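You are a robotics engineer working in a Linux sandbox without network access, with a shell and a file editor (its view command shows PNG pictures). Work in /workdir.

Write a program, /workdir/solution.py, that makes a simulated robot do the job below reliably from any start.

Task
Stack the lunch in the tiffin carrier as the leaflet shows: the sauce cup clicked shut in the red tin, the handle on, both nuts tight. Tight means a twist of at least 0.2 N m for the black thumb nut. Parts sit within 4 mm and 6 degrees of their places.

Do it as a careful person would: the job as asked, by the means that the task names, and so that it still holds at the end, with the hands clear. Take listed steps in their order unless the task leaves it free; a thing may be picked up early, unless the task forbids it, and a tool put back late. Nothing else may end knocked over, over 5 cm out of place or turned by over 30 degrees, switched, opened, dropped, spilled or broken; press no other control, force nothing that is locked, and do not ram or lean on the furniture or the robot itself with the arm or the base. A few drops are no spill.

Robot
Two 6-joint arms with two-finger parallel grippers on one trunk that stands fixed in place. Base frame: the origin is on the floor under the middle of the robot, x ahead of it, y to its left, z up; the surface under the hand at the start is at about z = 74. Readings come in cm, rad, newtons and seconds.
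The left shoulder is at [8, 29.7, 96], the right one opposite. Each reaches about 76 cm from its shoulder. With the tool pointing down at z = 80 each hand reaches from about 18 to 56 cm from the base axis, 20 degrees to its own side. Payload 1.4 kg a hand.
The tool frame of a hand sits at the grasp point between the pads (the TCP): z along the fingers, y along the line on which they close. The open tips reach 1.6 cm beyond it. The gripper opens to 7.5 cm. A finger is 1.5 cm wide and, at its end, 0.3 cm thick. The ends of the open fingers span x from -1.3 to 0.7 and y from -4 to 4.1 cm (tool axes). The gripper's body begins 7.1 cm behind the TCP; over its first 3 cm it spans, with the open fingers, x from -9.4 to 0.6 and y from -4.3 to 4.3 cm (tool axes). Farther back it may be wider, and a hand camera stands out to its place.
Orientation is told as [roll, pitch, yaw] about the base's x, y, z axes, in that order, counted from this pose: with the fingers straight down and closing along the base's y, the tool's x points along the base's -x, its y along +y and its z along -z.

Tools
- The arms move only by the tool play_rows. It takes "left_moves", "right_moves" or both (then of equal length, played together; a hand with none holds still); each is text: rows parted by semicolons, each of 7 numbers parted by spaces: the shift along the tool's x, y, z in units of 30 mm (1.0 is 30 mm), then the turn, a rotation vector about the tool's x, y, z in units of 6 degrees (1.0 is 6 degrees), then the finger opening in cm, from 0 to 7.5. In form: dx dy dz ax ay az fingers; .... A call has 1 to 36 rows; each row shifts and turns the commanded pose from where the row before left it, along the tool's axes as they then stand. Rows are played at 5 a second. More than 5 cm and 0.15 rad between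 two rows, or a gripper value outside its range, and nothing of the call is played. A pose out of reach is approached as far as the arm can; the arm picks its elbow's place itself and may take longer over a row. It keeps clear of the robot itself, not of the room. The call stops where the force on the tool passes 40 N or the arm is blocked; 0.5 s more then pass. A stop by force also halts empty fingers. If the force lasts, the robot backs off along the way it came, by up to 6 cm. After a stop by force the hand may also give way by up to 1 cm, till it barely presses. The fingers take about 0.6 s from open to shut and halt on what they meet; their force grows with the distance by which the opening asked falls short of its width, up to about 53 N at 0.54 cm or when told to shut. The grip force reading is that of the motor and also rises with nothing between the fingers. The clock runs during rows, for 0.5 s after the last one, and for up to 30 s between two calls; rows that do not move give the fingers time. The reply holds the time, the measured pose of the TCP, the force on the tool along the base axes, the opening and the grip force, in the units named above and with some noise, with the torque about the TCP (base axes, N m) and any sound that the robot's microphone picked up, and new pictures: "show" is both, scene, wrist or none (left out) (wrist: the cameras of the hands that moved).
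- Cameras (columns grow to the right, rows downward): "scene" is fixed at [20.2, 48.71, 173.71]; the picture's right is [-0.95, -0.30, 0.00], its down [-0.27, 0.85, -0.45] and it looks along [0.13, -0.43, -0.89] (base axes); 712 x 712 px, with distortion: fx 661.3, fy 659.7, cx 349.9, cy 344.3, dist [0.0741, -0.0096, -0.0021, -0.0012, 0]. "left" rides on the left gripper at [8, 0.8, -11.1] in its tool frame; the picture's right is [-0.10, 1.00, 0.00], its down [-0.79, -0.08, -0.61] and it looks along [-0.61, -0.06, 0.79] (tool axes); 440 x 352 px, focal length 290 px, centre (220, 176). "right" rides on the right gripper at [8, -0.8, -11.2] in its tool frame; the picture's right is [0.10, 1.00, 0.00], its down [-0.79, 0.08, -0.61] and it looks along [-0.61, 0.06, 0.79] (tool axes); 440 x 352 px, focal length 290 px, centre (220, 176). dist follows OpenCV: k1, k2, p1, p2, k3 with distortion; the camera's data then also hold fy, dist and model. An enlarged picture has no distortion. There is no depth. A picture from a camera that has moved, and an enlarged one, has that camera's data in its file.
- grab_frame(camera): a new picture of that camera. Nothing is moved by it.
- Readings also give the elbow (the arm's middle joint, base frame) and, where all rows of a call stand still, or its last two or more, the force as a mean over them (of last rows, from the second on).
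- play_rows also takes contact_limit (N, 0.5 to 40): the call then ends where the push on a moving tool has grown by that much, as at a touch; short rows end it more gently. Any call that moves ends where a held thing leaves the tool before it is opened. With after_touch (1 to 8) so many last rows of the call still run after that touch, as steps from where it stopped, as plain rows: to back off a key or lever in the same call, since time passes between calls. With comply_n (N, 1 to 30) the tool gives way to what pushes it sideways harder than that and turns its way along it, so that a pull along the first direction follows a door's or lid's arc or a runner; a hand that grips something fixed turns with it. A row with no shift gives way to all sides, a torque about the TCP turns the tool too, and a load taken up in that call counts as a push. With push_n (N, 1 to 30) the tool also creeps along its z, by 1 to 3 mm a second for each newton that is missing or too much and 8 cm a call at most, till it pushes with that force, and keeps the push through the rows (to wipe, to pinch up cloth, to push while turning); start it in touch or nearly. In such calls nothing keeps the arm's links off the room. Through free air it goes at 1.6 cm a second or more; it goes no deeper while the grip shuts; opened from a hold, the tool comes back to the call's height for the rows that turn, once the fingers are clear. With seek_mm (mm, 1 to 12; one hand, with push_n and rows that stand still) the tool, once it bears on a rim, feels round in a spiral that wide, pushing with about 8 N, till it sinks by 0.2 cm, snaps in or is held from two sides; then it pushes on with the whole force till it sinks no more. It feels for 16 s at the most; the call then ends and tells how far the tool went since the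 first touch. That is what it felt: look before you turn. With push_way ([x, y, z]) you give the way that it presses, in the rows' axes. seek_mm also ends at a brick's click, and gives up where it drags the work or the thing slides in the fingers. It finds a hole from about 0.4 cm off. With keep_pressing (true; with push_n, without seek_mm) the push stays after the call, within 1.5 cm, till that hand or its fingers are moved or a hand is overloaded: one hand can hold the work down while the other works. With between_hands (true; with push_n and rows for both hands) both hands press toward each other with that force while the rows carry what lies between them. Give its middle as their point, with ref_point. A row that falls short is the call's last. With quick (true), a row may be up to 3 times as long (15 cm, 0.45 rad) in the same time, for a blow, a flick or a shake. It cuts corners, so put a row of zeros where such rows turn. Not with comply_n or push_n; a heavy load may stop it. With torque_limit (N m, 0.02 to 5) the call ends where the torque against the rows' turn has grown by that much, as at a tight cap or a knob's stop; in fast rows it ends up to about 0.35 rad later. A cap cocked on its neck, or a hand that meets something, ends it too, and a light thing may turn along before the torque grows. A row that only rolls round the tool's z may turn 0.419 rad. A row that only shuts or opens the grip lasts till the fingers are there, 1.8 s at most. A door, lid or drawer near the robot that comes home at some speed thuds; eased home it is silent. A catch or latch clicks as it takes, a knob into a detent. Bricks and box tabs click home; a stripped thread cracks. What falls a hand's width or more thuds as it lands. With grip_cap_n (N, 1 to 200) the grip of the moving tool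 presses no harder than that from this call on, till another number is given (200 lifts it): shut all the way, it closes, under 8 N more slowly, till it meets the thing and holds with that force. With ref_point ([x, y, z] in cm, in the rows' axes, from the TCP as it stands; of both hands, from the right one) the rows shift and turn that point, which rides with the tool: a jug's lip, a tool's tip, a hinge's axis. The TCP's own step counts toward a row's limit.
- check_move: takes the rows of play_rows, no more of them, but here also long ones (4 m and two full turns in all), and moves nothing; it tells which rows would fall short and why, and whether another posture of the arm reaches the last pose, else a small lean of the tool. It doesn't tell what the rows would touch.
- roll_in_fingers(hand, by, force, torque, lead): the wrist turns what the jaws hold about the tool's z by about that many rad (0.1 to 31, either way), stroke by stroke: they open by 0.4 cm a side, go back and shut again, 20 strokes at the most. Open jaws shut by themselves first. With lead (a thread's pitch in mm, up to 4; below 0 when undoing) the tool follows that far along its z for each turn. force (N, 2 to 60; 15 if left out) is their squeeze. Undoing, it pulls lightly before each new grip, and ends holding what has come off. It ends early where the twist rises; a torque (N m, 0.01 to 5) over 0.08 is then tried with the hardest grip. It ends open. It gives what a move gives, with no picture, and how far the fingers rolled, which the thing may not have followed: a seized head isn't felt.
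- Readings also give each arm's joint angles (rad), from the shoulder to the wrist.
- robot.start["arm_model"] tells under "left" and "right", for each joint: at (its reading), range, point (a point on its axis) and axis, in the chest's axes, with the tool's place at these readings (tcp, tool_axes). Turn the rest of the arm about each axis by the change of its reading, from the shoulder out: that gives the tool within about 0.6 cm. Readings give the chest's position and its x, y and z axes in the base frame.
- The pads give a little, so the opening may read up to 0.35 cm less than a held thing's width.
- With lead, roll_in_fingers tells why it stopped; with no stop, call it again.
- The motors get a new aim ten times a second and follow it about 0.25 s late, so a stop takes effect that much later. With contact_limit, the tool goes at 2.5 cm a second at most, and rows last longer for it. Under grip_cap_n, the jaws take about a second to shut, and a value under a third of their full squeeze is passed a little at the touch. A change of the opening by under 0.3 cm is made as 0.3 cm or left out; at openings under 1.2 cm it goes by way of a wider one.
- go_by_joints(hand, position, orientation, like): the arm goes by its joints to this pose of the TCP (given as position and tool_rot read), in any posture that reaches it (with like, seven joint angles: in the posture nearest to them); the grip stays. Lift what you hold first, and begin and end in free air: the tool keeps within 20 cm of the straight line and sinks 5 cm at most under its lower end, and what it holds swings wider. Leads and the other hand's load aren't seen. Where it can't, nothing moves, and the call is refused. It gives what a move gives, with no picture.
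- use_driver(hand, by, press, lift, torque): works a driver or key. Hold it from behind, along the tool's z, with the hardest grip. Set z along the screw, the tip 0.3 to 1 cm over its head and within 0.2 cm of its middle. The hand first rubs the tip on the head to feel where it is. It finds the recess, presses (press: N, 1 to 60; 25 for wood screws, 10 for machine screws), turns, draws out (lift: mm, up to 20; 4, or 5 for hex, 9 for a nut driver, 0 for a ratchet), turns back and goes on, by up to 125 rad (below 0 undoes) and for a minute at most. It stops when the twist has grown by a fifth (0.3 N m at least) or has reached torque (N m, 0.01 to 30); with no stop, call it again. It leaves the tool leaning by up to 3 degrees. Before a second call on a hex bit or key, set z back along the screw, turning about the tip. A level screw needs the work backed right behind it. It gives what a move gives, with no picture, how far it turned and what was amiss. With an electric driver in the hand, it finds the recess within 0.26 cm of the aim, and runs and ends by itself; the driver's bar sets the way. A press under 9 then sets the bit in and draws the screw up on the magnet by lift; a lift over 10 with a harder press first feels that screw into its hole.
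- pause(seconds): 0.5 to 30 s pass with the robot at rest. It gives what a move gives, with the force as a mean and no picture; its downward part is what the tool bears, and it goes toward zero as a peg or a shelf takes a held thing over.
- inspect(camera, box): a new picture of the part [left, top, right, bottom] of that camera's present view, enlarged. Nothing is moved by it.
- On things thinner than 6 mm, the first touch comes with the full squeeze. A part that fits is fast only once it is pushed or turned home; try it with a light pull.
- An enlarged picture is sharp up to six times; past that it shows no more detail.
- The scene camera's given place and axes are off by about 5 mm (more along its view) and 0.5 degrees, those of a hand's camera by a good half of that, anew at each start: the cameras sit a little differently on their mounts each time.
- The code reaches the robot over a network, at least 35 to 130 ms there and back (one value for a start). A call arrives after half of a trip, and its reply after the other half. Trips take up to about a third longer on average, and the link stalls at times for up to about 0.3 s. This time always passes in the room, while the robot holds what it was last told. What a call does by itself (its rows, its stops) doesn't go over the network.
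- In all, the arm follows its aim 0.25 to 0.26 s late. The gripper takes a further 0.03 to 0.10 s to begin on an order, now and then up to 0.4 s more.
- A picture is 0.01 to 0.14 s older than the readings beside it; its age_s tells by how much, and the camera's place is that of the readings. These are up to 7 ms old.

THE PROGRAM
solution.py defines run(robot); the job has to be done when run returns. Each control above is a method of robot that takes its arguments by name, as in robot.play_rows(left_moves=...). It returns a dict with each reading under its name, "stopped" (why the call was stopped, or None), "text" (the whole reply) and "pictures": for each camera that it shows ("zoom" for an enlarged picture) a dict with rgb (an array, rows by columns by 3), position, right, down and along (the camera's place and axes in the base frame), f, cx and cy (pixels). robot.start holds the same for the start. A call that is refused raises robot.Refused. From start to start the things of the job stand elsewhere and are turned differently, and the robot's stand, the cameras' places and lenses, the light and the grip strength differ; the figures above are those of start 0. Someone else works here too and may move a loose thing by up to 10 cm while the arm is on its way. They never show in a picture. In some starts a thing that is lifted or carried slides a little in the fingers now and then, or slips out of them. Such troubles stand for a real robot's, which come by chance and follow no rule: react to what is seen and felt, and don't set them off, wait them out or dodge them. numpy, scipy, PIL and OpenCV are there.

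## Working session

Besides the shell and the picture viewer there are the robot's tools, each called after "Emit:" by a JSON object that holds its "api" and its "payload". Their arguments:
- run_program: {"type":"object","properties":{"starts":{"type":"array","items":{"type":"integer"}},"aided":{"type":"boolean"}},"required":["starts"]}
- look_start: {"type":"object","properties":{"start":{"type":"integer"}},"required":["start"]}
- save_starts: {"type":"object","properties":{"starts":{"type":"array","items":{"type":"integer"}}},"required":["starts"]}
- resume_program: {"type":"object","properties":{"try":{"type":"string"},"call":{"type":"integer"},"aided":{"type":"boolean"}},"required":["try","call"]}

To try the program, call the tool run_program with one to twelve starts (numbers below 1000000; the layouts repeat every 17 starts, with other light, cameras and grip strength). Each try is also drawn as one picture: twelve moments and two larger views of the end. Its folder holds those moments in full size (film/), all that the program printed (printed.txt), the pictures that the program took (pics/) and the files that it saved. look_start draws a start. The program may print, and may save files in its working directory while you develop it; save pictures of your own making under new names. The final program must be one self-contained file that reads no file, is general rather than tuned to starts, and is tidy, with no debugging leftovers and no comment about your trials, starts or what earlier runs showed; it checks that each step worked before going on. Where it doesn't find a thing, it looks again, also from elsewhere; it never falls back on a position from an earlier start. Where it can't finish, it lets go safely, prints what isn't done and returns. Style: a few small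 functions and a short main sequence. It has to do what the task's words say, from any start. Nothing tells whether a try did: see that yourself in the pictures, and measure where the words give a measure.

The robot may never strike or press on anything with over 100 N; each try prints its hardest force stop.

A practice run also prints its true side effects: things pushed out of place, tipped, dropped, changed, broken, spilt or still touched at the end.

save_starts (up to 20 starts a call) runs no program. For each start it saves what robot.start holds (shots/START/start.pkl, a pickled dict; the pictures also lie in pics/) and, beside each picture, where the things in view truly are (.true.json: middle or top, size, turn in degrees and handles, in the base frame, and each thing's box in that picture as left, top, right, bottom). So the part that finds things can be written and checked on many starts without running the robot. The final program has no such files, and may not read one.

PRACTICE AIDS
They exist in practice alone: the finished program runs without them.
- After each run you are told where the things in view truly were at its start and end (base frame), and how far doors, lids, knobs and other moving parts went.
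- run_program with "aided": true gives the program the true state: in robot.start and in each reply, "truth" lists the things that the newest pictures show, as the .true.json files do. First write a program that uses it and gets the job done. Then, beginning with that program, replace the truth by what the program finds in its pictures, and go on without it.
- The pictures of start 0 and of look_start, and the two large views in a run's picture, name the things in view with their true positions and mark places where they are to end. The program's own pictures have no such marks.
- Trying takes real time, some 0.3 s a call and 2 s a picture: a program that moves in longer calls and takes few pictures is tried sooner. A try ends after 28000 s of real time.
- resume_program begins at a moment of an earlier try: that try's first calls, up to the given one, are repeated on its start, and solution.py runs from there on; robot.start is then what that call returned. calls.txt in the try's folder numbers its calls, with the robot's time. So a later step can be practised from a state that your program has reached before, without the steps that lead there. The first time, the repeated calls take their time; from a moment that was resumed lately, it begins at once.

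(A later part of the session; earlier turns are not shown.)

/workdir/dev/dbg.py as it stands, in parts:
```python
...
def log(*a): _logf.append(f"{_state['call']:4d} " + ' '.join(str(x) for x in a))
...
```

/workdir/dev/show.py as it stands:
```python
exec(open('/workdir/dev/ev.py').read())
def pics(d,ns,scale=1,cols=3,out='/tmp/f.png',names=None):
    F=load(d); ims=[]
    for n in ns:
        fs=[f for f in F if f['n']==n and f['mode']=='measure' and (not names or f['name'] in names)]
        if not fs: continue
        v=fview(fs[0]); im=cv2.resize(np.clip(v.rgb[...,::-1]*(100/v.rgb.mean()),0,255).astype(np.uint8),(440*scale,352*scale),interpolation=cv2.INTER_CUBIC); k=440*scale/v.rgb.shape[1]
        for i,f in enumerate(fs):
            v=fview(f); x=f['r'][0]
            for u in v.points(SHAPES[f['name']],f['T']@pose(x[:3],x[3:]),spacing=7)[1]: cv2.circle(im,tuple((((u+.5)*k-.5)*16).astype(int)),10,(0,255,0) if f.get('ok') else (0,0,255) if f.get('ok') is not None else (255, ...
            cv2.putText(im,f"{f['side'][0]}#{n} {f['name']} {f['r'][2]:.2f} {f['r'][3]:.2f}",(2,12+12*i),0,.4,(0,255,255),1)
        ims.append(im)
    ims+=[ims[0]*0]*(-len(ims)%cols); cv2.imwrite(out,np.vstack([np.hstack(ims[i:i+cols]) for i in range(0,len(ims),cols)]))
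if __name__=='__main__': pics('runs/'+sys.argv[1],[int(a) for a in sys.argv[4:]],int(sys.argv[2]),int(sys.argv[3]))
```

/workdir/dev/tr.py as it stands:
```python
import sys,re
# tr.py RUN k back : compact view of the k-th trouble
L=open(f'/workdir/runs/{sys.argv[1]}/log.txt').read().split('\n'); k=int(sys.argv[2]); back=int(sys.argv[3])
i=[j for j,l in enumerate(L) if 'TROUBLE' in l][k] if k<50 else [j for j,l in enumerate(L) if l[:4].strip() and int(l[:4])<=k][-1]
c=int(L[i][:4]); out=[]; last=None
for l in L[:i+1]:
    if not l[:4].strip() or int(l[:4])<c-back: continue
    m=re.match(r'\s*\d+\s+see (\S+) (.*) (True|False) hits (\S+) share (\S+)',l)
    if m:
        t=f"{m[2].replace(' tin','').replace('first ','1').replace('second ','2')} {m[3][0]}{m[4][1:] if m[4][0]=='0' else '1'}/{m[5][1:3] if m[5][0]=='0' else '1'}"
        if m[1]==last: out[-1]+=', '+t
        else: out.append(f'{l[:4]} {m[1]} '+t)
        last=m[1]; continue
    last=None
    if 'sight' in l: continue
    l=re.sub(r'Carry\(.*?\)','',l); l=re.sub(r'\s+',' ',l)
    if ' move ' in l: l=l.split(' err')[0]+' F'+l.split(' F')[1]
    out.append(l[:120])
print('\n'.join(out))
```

View /tmp/f.png

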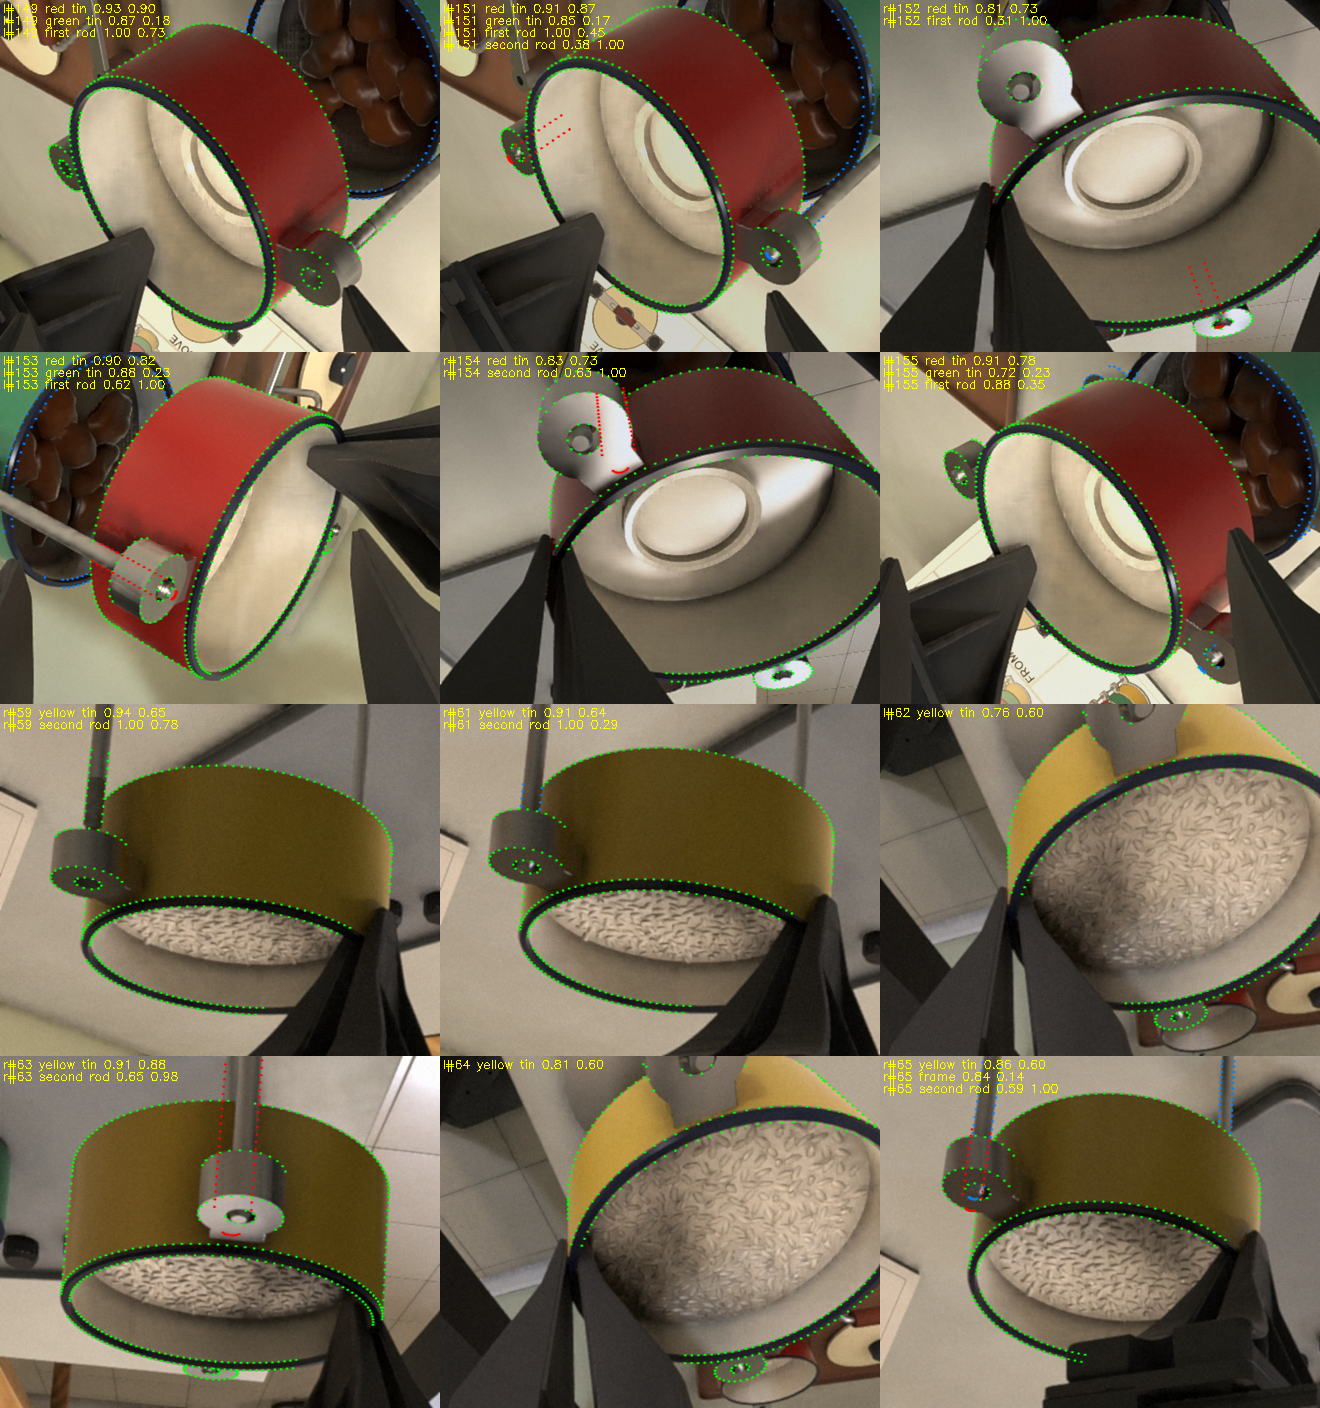

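```bash
cd /workdir && cat src/p3_view.py; cat dev/ev.py dev/lib.py
```

```text
# ---------------------------------------------------------------- fitting a model to a picture
# Poses are given in the camera's frame here.

COLOURS = {  # ranges of hue (degrees), saturation, and brightness relative to the table's
    'yellow': ((32, 65), (0.5, 1), (0.2, 9)),
    'green': ((110, 180), (0.3, 1), (0.1, 9)),
    'red': ((-20, 13), (0.6, 1), (0.15, 9)),
    'blue': ((195, 240), (0.4, 1), (0.3, 9)),
    'cream': ((25, 70), (0.15, 0.55), (0.7, 9)),
    'brown': ((0, 32), (0.35, 0.9), (0.2, 9)),
    'sauce': ((-30, 45), (0.1, 0.9), (0.1, 0.75)),
    'grey': ((-60, 300), (0, 0.3), (0.25, 9)),
    'black': ((-60, 300), (0, 1), (0, 0.45)),
}
DIRECTIONS = 8
RANDOM = np.random.default_rng(0)


def lookup(image, u):
    u = u.astype(np.float32)
    return cv2.remap(image, u[..., 0], u[..., 1], cv2.INTER_LINEAR, borderMode=cv2.BORDER_REPLICATE)


class View:
    """One picture, with the bodies (solid or shape, pose) that may hide things in it."""

    def __init__(self, picture):
        self.rgb, self.f = picture['rgb'], picture['f']
        self.centre = np.array([picture['cx'], picture['cy']]) - 0.5
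        self.size = np.array(self.rgb.shape[1::-1])
        self.image = cv2.GaussianBlur(np.sqrt(self.rgb.astype(np.float32) + 10), (0, 0), 0.7)
        self.hsv = cv2.cvtColor(self.image ** 2 - 9.9, cv2.COLOR_RGB2HSV)
        self.hsv[..., 0] = (self.hsv[..., 0] + 60) % 360 - 60
        self.hsv[..., 2] /= np.percentile(self.hsv[..., 2], 85)
        self.bodies, self.maps = [], {}

    def project(self, X):
        return X[..., :2] / np.maximum(X[..., 2:], 0.5) * self.f + self.centre

    def inside(self, u):
        return ((u > 3) & (u < self.size - 4)).all(-1)

    def samples(self, shape, T, edges, spacing):
        """Points on those edges of a shape that face the camera: place in the shape, pixel, normal, sign, weight."""
        step = max(spacing * np.linalg.norm(apply(T, shape.middle)) / self.f, 0.06)
        X, along, out, sign, weight = shape.sample(edges, inv(T)[:3, 3], step)
        u = self.project(apply(T, X))
        tangent = self.project(apply(T, X + 0.01 * along)) - u
        normal = tangent[:, ::-1] * [1, -1] / (np.linalg.norm(tangent, axis=1)[:, None] + 1e-9)
        return X, u, normal, sign * np.sign(((self.project(apply(T, X + 0.01 * out)) - u) * normal).sum(1)), weight

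    def points(self, shape, T, spacing=4):
        """The samples that are in sight, and their share."""
        samples = self.samples(shape, T, shape.edges, spacing)
        keep = self.inside(samples[1]) & in_sight(apply(T, samples[0]), self.bodies)
        return [column[keep] for column in samples] + [samples[4] @ keep / samples[4].sum()]

    def motion(self, T, X):
        """How the pixels of the points move with a small twist of the shape: points by 2 by 6."""
        moves = [np.broadcast_to(e, X.shape) for e in np.eye(3)] + [np.cross(e, X) for e in np.eye(3)]
        u = self.project(apply(T, X))
        return np.stack([self.project(apply(T, X + 1e-4 * move)) - u for move in moves], -1) / 1e-4

    def edge_maps(self, slack):
        """For each direction, how clearly an edge of that direction runs within the slack of each pixel."""
        if slack not in self.maps:
            dx, dy = (cv2.Sobel(self.image, cv2.CV_32F, *order) / 8 for order in ((1, 0), (0, 1)))
            tensor = ((dx + 1j * dy) ** 2).sum(2)
            strength = np.abs(tensor) / (np.abs(tensor) + 0.06)
            disc = cv2.getStructuringElement(cv2.MORPH_ELLIPSE, (2 * slack - 1,) * 2)
            maps = [strength * np.cos(np.angle(tensor) / 2 - k * np.pi / DIRECTIONS) ** 8 for k in range(DIRECTIONS)]
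            maps = np.array([cv2.GaussianBlur(cv2.dilate(m, disc), (0, 0), 0.6 * slack) for m in maps])
            self.maps[slack] = np.pad(maps - 0.7 * np.roll(maps, DIRECTIONS // 2, 0), ((0, 0), (1, 1), (1, 1)))
        return self.maps[slack]

    def edge_score(self, u, normal, weight, slack):
        """How well each set of pixels lies on edges."""
        k = np.round(np.arctan2(normal[:, 1], normal[:, 0]) / np.pi * DIRECTIONS).astype(int) % DIRECTIONS
        u = (u + 1.5).astype(int).clip(0, self.size + 1)
        return self.edge_maps(slack)[k, u[..., 1], u[..., 0]] @ weight / weight.sum()

    def paint_score(self, shape, T, moves=np.zeros((1, 3))):
        """For each shift of the shape, the share of the shape's painted points that show their colour."""
        score = np.ones(len(moves))
        for edge, colour in shape.paint:
            X = self.samples(shape, T, [edge], 10)[0]
            if len(X) < 3:
                return 0 * score
            seen = lookup(self.hsv, self.project(apply(T, X + moves[:, None])))
            low, high = np.array(COLOURS[colour]).T
            score = np.minimum(score, ((seen >= low) & (seen <= high)).all(-1).mean(1))
        return score

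    def nearest_edges(self, u, normal, sign, reach):
        """For each point the offset of the likeliest edge along its normal, and that edge's strength."""
        d = np.arange(-np.ceil(reach) - 1, np.ceil(reach) + 1.1, 0.5)
        across = u[:, None] + normal[:, None] * d[:, None]
        profile = np.mean([lookup(self.image, across + k * normal[:, None, ::-1] * [1, -1]) for k in range(-2, 3)], 0)
        rise = profile[:, 2:] - profile[:, :-2]
        strength = np.linalg.norm(rise, axis=2) * np.where(rise.sum(2) * sign[:, None] < 0, 0.15, 1)
        before, at, after, d = strength[:, :-2], strength[:, 1:-1], strength[:, 2:], d[2:-2]
        peaks = at * ((at >= before) & (at >= after))
        best = np.arange(len(u)), (np.sqrt(peaks) * np.exp(-(d / reach) ** 2)).argmax(1)
        between = 0.25 * np.clip((before - after) / (before - 2 * at + after - 1e-9), -1, 1)
        return d[best[1]] + between[best], peaks[best]

    def guess(self, shape, T, S):
        """The best of many twists drawn from the covariance S, narrowed down step by step."""
        root, x = np.linalg.cholesky(S), np.zeros(6)
        J = self.motion(T, self.points(shape, T)[0]) @ root
        if len(J) < 8:
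            return x
        sway, axes = np.linalg.eigh(np.einsum('nik,nil->kl', J, J) / len(J))
        sway, width = np.sqrt(sway.clip(1e-9)), 1.2
        for slack, count in ((8, 12000), (4, 6000), (2, 3000)):
            if sway.max() > 1.5 * slack or slack == 2:
                at = T @ pose(*(root @ x).reshape(2, 3))
                X, u, normal, _, weight, _ = self.points(shape, at, spacing=6)
                if len(X) < 8:
                    break
                moves = RANDOM.normal(size=(count, 6)) * width @ axes.T
                moves[0] = 0
                score = self.edge_score(u + np.tensordot(moves @ root.T, self.motion(at, X), (1, 2)), normal, weight, slack)
                x = x + moves[np.argmax(score - 0.01 * ((x + moves) ** 2).sum(1))]
                width = np.minimum(1.0, slack / sway)
        return root @ x

    def fit(self, shape, T, S):
        """Fits the shape near T. Gives the twist, its covariance, the share of points on edges and the share in sight."""
        x, prior = self.guess(shape, T, S), np.linalg.inv(S)
        blur = np.hypot(0.5, 0.025 * self.f / np.linalg.norm(T[:3, 3]))
        for reach in blur * np.array([6, 5, 4, 3, 3]):
            at = T @ pose(x[:3], x[3:])
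            X, u, normal, sign, weight, share = self.points(shape, at)
            if len(X) < 12:
                return x, S, 0.0, 0.0
            offset, strength = self.nearest_edges(u, normal, sign, reach)
            J = np.einsum('ni,nik->nk', normal, self.motion(at, X))
            offset, trust = offset + J @ x, weight * np.minimum(strength / 0.4, 1) * min(1, 40 / len(X)) / blur ** 2
            for _ in range(5):
                w = trust / (1 + ((offset - J @ x) / (0.25 * reach)) ** 2)
                covariance = np.linalg.inv(prior + J.T @ (J * w[:, None]))
                x = covariance @ J.T @ (w * offset)
        hits = (np.abs(offset - J @ x) < 1.5 * blur) * np.clip(strength / 0.15 - 0.6, 0, 1)
        telling = [hits @ w / w.sum() for w in (weight, 1.0 * (weight > 1)) if w.sum() > 11]
        return x, covariance, min(telling[0], telling[-1] + 0.2) if telling else 0.0, share

    def candidates(self, shape, T, reach):
        """Rough poses of a shape that rests within reach of T, the likeliest first."""
        tile, found = min(reach, 5.0), []
        step = min(0.5, reach / 6)
        grid = np.array([(x, y, 0) for x in spread(-tile, tile, step) for y in spread(-tile, tile, step)])
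        for x, y in itertools.product(np.arange(tile - reach, reach, 2 * tile), repeat=2):
            middle = T @ pose((x, y, 0))
            tops = apply(middle, grid + (0, 0, min(0.8 * shape.height, 4.5)))
            places = grid[self.inside(self.project(tops)) & in_sight(tops, self.bodies if shape.radius < 6 else ())]
            slack = int(np.clip(1.5 + 0.5 * step * self.f / np.linalg.norm(middle[:3, 3]), 3, 6))
            here = []
            for yaw in np.arange(0, shape.period or 0.01, 0.08) if len(places) else ():
                at, moves = middle @ level(0, 0, 0, yaw), places @ level(0, 0, 0, yaw)[:3, :3]
                moves = moves[self.paint_score(shape, at, moves) > 0.5]
                if len(moves):
                    X, _, normal, _, weight = self.samples(shape, at, shape.edges, 8)
                    score = self.edge_score(self.project(apply(at, X + moves[:, None])), normal, weight, slack)
                    here.append((score.max(), at @ pose(moves[score.argmax()])))
            found += sorted(here, key=lambda c: -c[0])[:1]
        return [T for score, T in sorted(found, key=lambda c: -c[0]) if score > 0.1]


def in_sight(X, bodies, eye=np.zeros(3)):
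    """Which of the points no body hides from the eye."""
    free = np.ones(len(X), bool)
    rays = (X - eye) / np.linalg.norm(X - eye, axis=1)[:, None]
    for body, T in bodies:
        middle = apply(T, body.middle) - eye
        if (middle @ middle - (rays @ middle) ** 2 < body.size ** 2).any():
            back = inv(T)
            free &= ~body.hides(apply(back, X), apply(back, eye))
    return free

exec(open('/workdir/dev/lib.py').read())
LAY=pickle.load(open('dev/layouts.pkl','rb'))
LAY[11]['grey tray']=level(50.1,14,74,-np.pi/2)
ALL=[*FINGERS,*HAND,CAMERA,*ARM,*SHAPES.values()]
def load(d): return pickle.load(open(d+'/fits.pkl','rb'))
def fview(f):
    v=View(f['pic']); v.bodies=[(ALL[i],T.astype(float)) for i,T in f['bodies']]; return v
def fdraw(f,scale=1,r=None):
    v=fview(f); r=r or f['r']; x=r[0]
    im=cv2.resize(np.clip(v.rgb[...,::-1]*(100/v.rgb.mean()),0,255).astype(np.uint8),None,fx=scale,fy=scale,interpolation=cv2.INTER_CUBIC)
    for T,c in ((f['T'],(0,0,255)),(f['T']@pose(x[:3],x[3:]),(0,255,0))):
        for u in v.points(SHAPES[f['name']],T,spacing=7)[1]: cv2.circle(im,tuple((((u+.5)*scale-.5)*16).astype(int)),12,c,-1,cv2.LINE_AA,4)
    cv2.putText(im,f"{f['side'][0]}#{f['n']} {f['name']} {r[2]:.2f} {r[3]:.2f} {f.get('ok')}",(2,im.shape[0]-6),0,.5,(0,255,255),1); return im
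import sys,glob,pickle,json,time,os
sys.path.insert(0,'/workdir')
from mont import mont
for _f in sorted(glob.glob('/workdir/src/p*.py')): exec(compile(open(_f).read(),_f,'exec'))
exec(open('/workdir/dev/truth.py').read())
np.set_printoptions(precision=2,suppress=True,linewidth=160)
class Fake:
    def __init__(s,start): s.start=start
```

```bash
cd /workdir && python3 dev/tr.py 023_start66 0 16 | cut -c1-150 | tail -24; echo -----; python3 dev/tr.py 023_start67 2 6 | cut -c1-150 | tail -12;  echo -----; python3 dev/tr.py 023_start52 0 14 | cut -c1-150 | tail -22
```

```text
 505 miss first nut [29.55 2.05 93.64]/-60 -> (0.244,0.086)
 506 move l by [ 0.09 0.21 -0.08] F [1.9, -2.9, 1.1] w 2.52
 507 move l by [-0.03 0.02 0.04] F [-1.6, 1.8, -2.1] w 2.52
 508 l#190 handle T.90/.7, lid T.70/.4, 1nut T.84/.5
 509 r#191 handle T.81/.8, lid T.97/.7, 1nut T.97/.5
 509 doubt 0.055
 509 miss first nut [29.56 2.07 93.63]/-60 -> (0.049,0.027)
 509 > descend first nut (-0.100,-0.500,-0.700,-0.700) 0.400
 510 move l by [ 0.02 0.04 -0.48] F [-4.4, 4.3, 0.6] w 2.52
 511 !! play_rows stopped in row 3 (left hand): the force on the tool changed by as much as was asked; the commanded pos
 511 move l by [ 0.13 -0.2 -0.48] F [-2.5, 0.8, 0.9] w 2.52
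 511 > confirm left first nut
 512 l#192 handle T.91/.6, lid T.69/.4, 1nut T.77/.5
 513 r#193 handle T.84/.9, lid T.96/.7, 1nut T.94/.5
 513 miss first nut [29.57 2.06 92.52]/-60 -> (0.225,0.737)
 514 watch right (first nut) -> True
 515 l#194 handle T.87/.6, lid T.69/.4, 1nut T.77/.5
 516 r#195 handle T.89/.8, lid T.93/.6, frame T.87/.1, 2rod T.86/.5, 1nut T1/.5
 516 miss first nut [29.59 2.01 92.52]/-60 -> (0.254,0.756)
 518 watch right (first nut) -> True
 519 l#196 handle T.88/.6, lid T.75/.4, 1nut T.83/.5
 520 r#197 handle T.76/.8, lid T.92/.7, 2rod T1/.5, 1nut T.88/.5
 520 miss first nut [29.61 2.02 92.51]/-60 -> (0.242,0.745)
 520 TROUBLE in descend: the first nut was caught on its way down
-----
 411 move l by [-0.07 -0.07 -2.43] F [0.7, 1.4, 1.7] w 5.2
 412 move l by [-0. -0.03 -0.07] F [-2.7, 0.3, 1.9] w 5.2
 413 move l by [0.07 0.06 0.08] F [-0.4, -0.2, -1.2] w 5.2
 413 > grip left cup
 415 move l by [0. 0. 3.] F [0.6, 0.0, -3.0] w 3.91
 415 > check_hold left cup
 416 l#166 cup F.60/.6
 417 l#167 cup F.60/.6
 417 TROUBLE in check_hold: the cup has slipped
-----
 71 move r by [-0. 0. 0.13] F [0.6, 1.3, -1.1] w 2.94
 72 move r by [-0.01 0.02 0.08] F [3.4, 1.4, -0.7] w 2.94
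 73 move r by [ 0.12 0.05 -0.02] F [-4.5, -4.2, -0.8] w 2.94
 73 > grip right frame
 75 move r by [0.02 0.05 1.06] F [-2.2, -1.8, -6.3] w 0.56
 78 move r by [-0.91 -0.29 -1.5 ] F [0.6, 0.7, 17.3] w 0.53
 78 > let_go right frame [34. 0. 74.]/90
 80 move r by [0. 0. 8.] F [-2.4, -6.6, -2.2] w 3.04
 82 watch right (frame) -> True
  83 r#46 frame F.40/.8, 1rod F.28/1
 83 > find frame [34. 0. 74.] 10
  84 r#47 grey tray T.99/.5, green T.88/.5, cup F.45/.5
  85 r#48 frame T.90/.7
 85 TROUBLE in move_frame: the frame did not come along
```

```bash
cd /workdir && grep -n "SURVEY" runs/023_start52/log.txt | cut -c1-400; awk '$1>=60 && $1<=112' runs/023_start52/log.txt | grep -v "see " | cut -c1-140 | head -50; python3 dev/show.py 023_start52 1 3 44 45 46 47 48 49;  cp /tmp/f.png /tmp/f1.png && python3 dev/show.py 023_start67 1 3 164 165 166 && python3 -c "
import cv2,numpy as np
cv2.imwrite('/tmp/f.png',np.vstack([cv2.imread('/tmp/f1.png'),cv2.imread('/tmp/f.png')]))"
```

```text
81:  59 SURVEY {'red tin': '[ 37.14 -33.67  74.4 ]/87', 'brown tray': '[ 44.06 -30.15  74.02]/87', 'lid': '[ 51.47 -39.06  74.4 ]/0', 'handle': '[ 44.99 -20.04  74.35]/177', 'yellow tin': '[37.56 25.37 74.45]/91', 'grey tray': '[44.56 29.5  73.95]/0', 'green tin': '[51.63 25.52 74.38]/91', 'cap': '[43.47 39.01 74.4 ]/0', 'cup': '[37.23 41.55 74.43]/-0', 'first nut': '[49.28 39.07 74.4 ]/0', 'secon
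  60 > approach right frame [ 7.    0.7  14.69]/90 3.000
  61 > go right [40.69 -0.87 97.23]/-92
  64    move r by [ 0.17 -0.39 -0.23] err [-0.03  0.09 -0.02] [-0.3 -0.3 -0. ] F [-4.3, -3.2, -1.7] w 2.94
  66    move r by [ 0.02  0.04 -1.61] err [-0.11 -0.1  -0.03] [-0.3  0.2 -0.1] F [4.4, 2.9, 1.6] w 2.94
  68    move r by [ 0.05 -0.08  0.09] err [-0.02  0.11 -0.02] [ 0.1 -0.   0.1] F [3.3, 1.5, 0.6] w 2.94
  69    move r by [ 0.02 -0.11 -6.78] err [ 0.17 -0.01  0.19] [ 0.1  0.2 -0. ] F [-0.6, -0.5, 2.2] w 2.94
  70    move r by [-0.17  0.01 -0.19] err [ 0.   -0.   -0.13] [-0.   0.2 -0.1] F [4.3, 2.5, 1.2] w 2.94
  71    move r by [-0.    0.    0.13] err [ 0.01 -0.02 -0.08] [-0.2 -0.2  0. ] F [0.6, 1.3, -1.1] w 2.94
  72    move r by [-0.01  0.02  0.08] err [-0.12 -0.05  0.02] [-0.  -0.  -0.1] F [3.4, 1.4, -0.7] w 2.94
  73    move r by [ 0.12  0.05 -0.02] err [ 0.13 -0.    0.15] [ 0.5 -0.  -0.2] F [-4.5, -4.2, -0.8] w 2.94
  73 > grip right frame
  75    move r by [0.02 0.05 1.06] err [-0.57 -0.37 -0.43] [-1.2  1.2  0.8] F [-2.2, -1.8, -6.3] w 0.56
  78    move r by [-0.91 -0.29 -1.5 ] err [0.76 0.28 1.23] [-0.7 -2.6  0.4] F [0.6, 0.7, 17.3] w 0.53
  78 > let_go right frame [34.  0. 74.]/90
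  80    move r by [0. 0. 8.] err [-0.05  0.13  0.14] [-0.2 -0.1  0.2] F [-2.4, -6.6, -2.2] w 3.04
  82   watch right (frame) -> True
  83 > find frame [34.  0. 74.] 10
  85 TROUBLE in move_frame: the frame did not come along
  85 CHECKPOINT trouble85
  85 > free_hands 
  87 > find_stack 
  89   watch left (frame) -> True
  90 > move_frame frame
  92 > approach left frame [ 7.36  0.36 14.68]/45 3.000
  93 > go left [34.06  7.53 97.25]/160
  96    move l by [-0.24  0.   -1.73] err [-0.07 -0.1   0.07] [-0.  -0.   0.1] F [3.4, -1.4, 2.1] w 2.97
  98    move l by [ 0.01  0.05 -6.88] err [ 0.   -0.12 -0.01] [-0.  -0.3  0.4] F [1.3, -0.3, 2.4] w 2.97
  99    move l by [-0.    0.12  0.01] err [-0.03  0.01 -0.02] [0.1 0.3 0.2] F [-2.9, 2.7, -1.2] w 2.97
  99 > grip left frame
 101    move l by [0.26 0.13 1.21] err [-0.29  0.21 -0.39] [-0.2  0.9 -0. ] F [0.3, -0.8, -7.6] w 0.56
 103    move l by [-0.44 -0.18 -1.41] err [-0.06 -0.18  0.24] [ 0.4 -0.4  0.2] F [-2.1, 3.1, -0.1] w 0.56
 103 > let_go left frame [34.  0. 74.]/90
 105    move l by [0. 0. 8.] err [-0.02  0.15 -0.07] [-0.   0.1 -0. ] F [0.4, -1.2, -1.3] w 2.97
 107   watch left (frame) -> True
 108 CHECKPOINT step2
 108 > seat_part yellow tin
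 108 > within_reach yellow tin
 110   carry_to_seat yellow tin [37.57 25.32 74.43]/91 -> Carry(1.9 left tilt 10)
 110 > post_watcher Carry(1.9 left tilt 10) yellow tin
```

View /tmp/f.png

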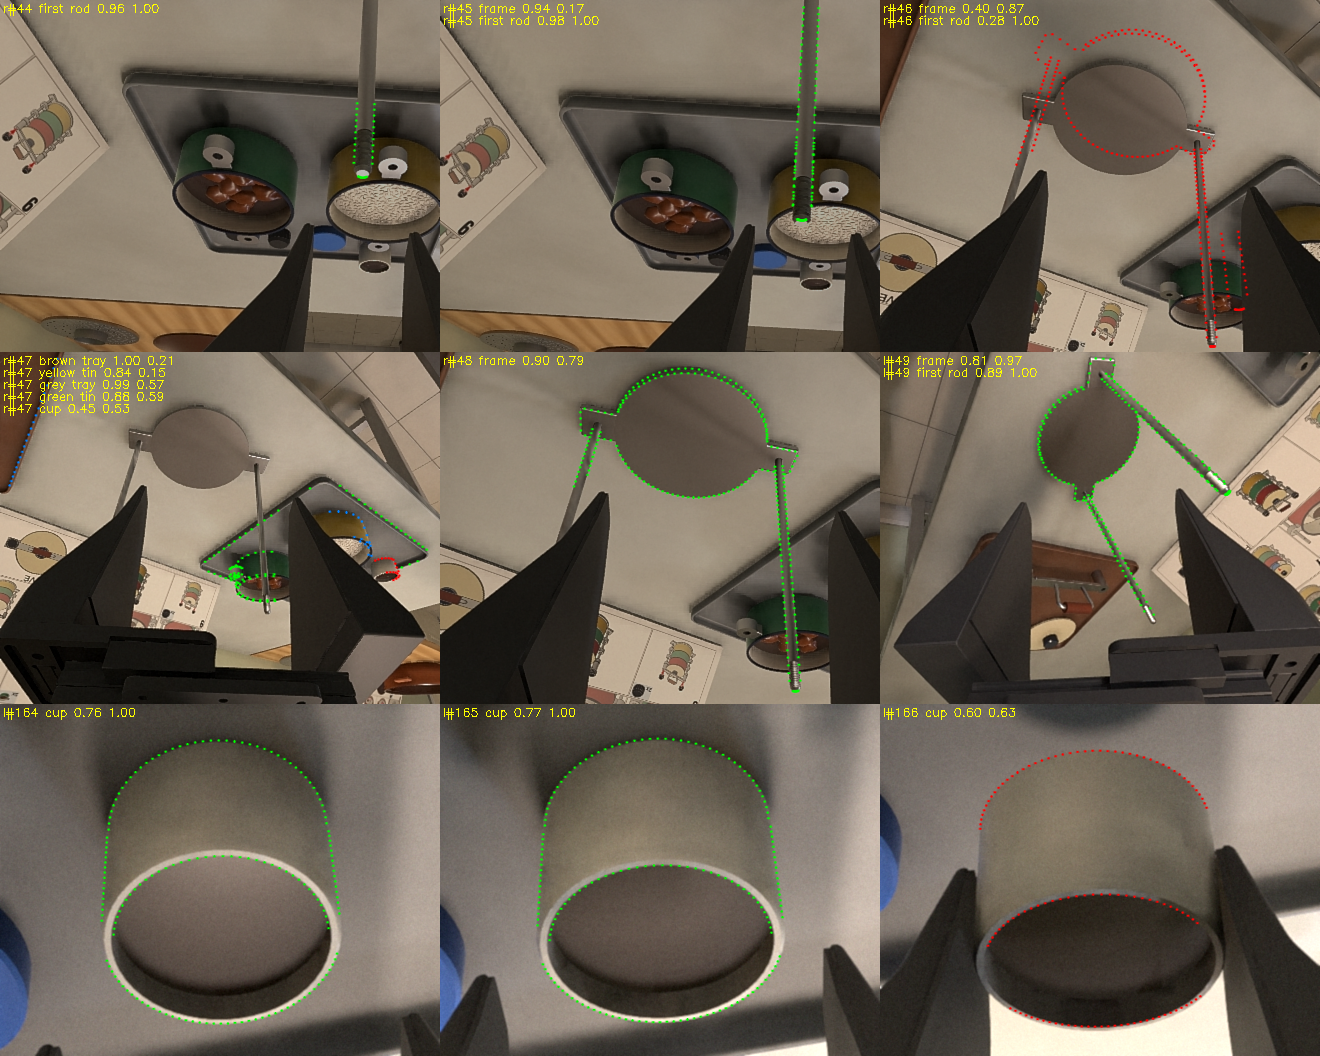

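```bash
cd /workdir && cat > /tmp/st.py <<'EOF'
import re,glob,collections,numpy as np
D=collections.defaultdict(list)
for f in glob.glob('/workdir/runs/023_start*/log.txt'):
    for l in open(f):
        m=re.match(r'\s*(\d+)\s+see (\S+) (.*) (True|False) hits (\S+) share (\S+)',l)
        if m: D[m[3].replace('first ','').replace('second ','')].append((m[4]=='True',float(m[5]),float(m[6]),f.split('start')[1][:2],m[2]))
for n,v in D.items():
    h=np.array([x[1] for x in v]); ok=np.array([x[0] for x in v])
    print(f'{n:12s} n {len(v):5d} false {(~ok).sum():4d}', np.histogram(h,[0,.2,.3,.4,.45,.5,.55,.6,.65,.7,.8,1.01])[0])
print([(x[1],x[2],x[3],x[4]) for x in D['cup'] if not x[0]])
print([(x[1],x[2],x[3],x[4]) for x in D['cap'] if not x[0]])
EOF
python3 /tmp/st.py
```

```text
left         n    26 false    0 [ 0  0  0  0  0  0  0  0  0  0 26]
right        n    26 false    0 [ 0  0  0  0  0  0  0  0  0  0 26]
red tin      n   918 false    4 [  1   0   0   1   1   0   1   3  12 153 746]
brown tray   n    66 false    0 [ 0  0  0  0  0  0  0  0  1  0 65]
lid          n  1209 false   44 [  2   0   0   1   0  17  21  45  52 193 878]
handle       n   984 false   16 [  0   0   1   4   2   4   4   1  16 183 769]
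yellow tin   n   588 false    0 [  0   0   0   0   0   0   0   0   2  26 560]
grey tray    n   137 false    0 [  0   0   0   0   0   0   0   0   0   2 135]
green tin    n   838 false    0 [  0   0   0   0   0   0   0   0   7  80 751]
cap          n   347 false    0 [  0   0   0   0   0   0   0   0   1   3 343]
cup          n   389 false   34 [  1   2   3   4   8   4   9  17  23  63 255]
nut          n  1275 false    5 [  1   1   0   1   0   6  10  20  31 242 963]
frame        n   911 false    3 [  0   0   0   1   0   0   1   1   8 106 794]
rod          n  1747 false   94 [   0   10    6    6    4    9   11   19   27   63 1592]
[(0.45, 0.53, '52', 'r#47'), (0.43, 0.3, '52', 'l#134'), (0.38, 0.26, '52', 'l#136'), (0.37, 0.48, '52', 'l#138'), (0.6, 0.63, '67', 'l#166'), (0.6, 0.63, '67', 'l#167'), (0.59, 0.63, '67', 'l#168'), (0.6, 0.63, '67', 'l#169'), (0.47, 0.4, '67', 'l#193'), (0.46, 0.26, '67', 'r#194'), (0.47, 0.42, '67', 'l#195'), (0.4, 0.29, '67', 'r#196'), (0.32, 0.3, '67', 'l#197'), (0.22, 0.26, '67', 'l#199'), (0.45, 0.37, '59', 'l#181'), (0.58, 0.43, '59', 'l#183'), (0.57, 0.61, '66', 'r#47'), (0.52, 0.41, '66', 'l#139'), (0.48, 0.33, '66', 'l#141'), (0.22, 0.75, '66', 'r#145'), (0.51, 0.29, '55', 'r#151'), (0.56, 0.32, '55', 'r#153'), (0.53, 0.34, '55', 'l#156'), (0.09, 1.0, '53', 'l#182'), (0.44, 0.44, '53', 'l#219'), (0.59, 0.56, '61', 'l#144'), (0.53, 0.42, '61', 'l#146'), (0.4, 0.3, '61', 'l#148'), (0.49, 0.27, '61', 'l#150'), (0.56, 0.3, '64', 'r#189'), (0.59, 0.29, '64', 'r#199'), (0.46, 0.31, '64', 'l#202'), (0.57, 0.33, '54', 'r#164'), (0.59, 0.31, '54', 'l#169')]
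[]
```

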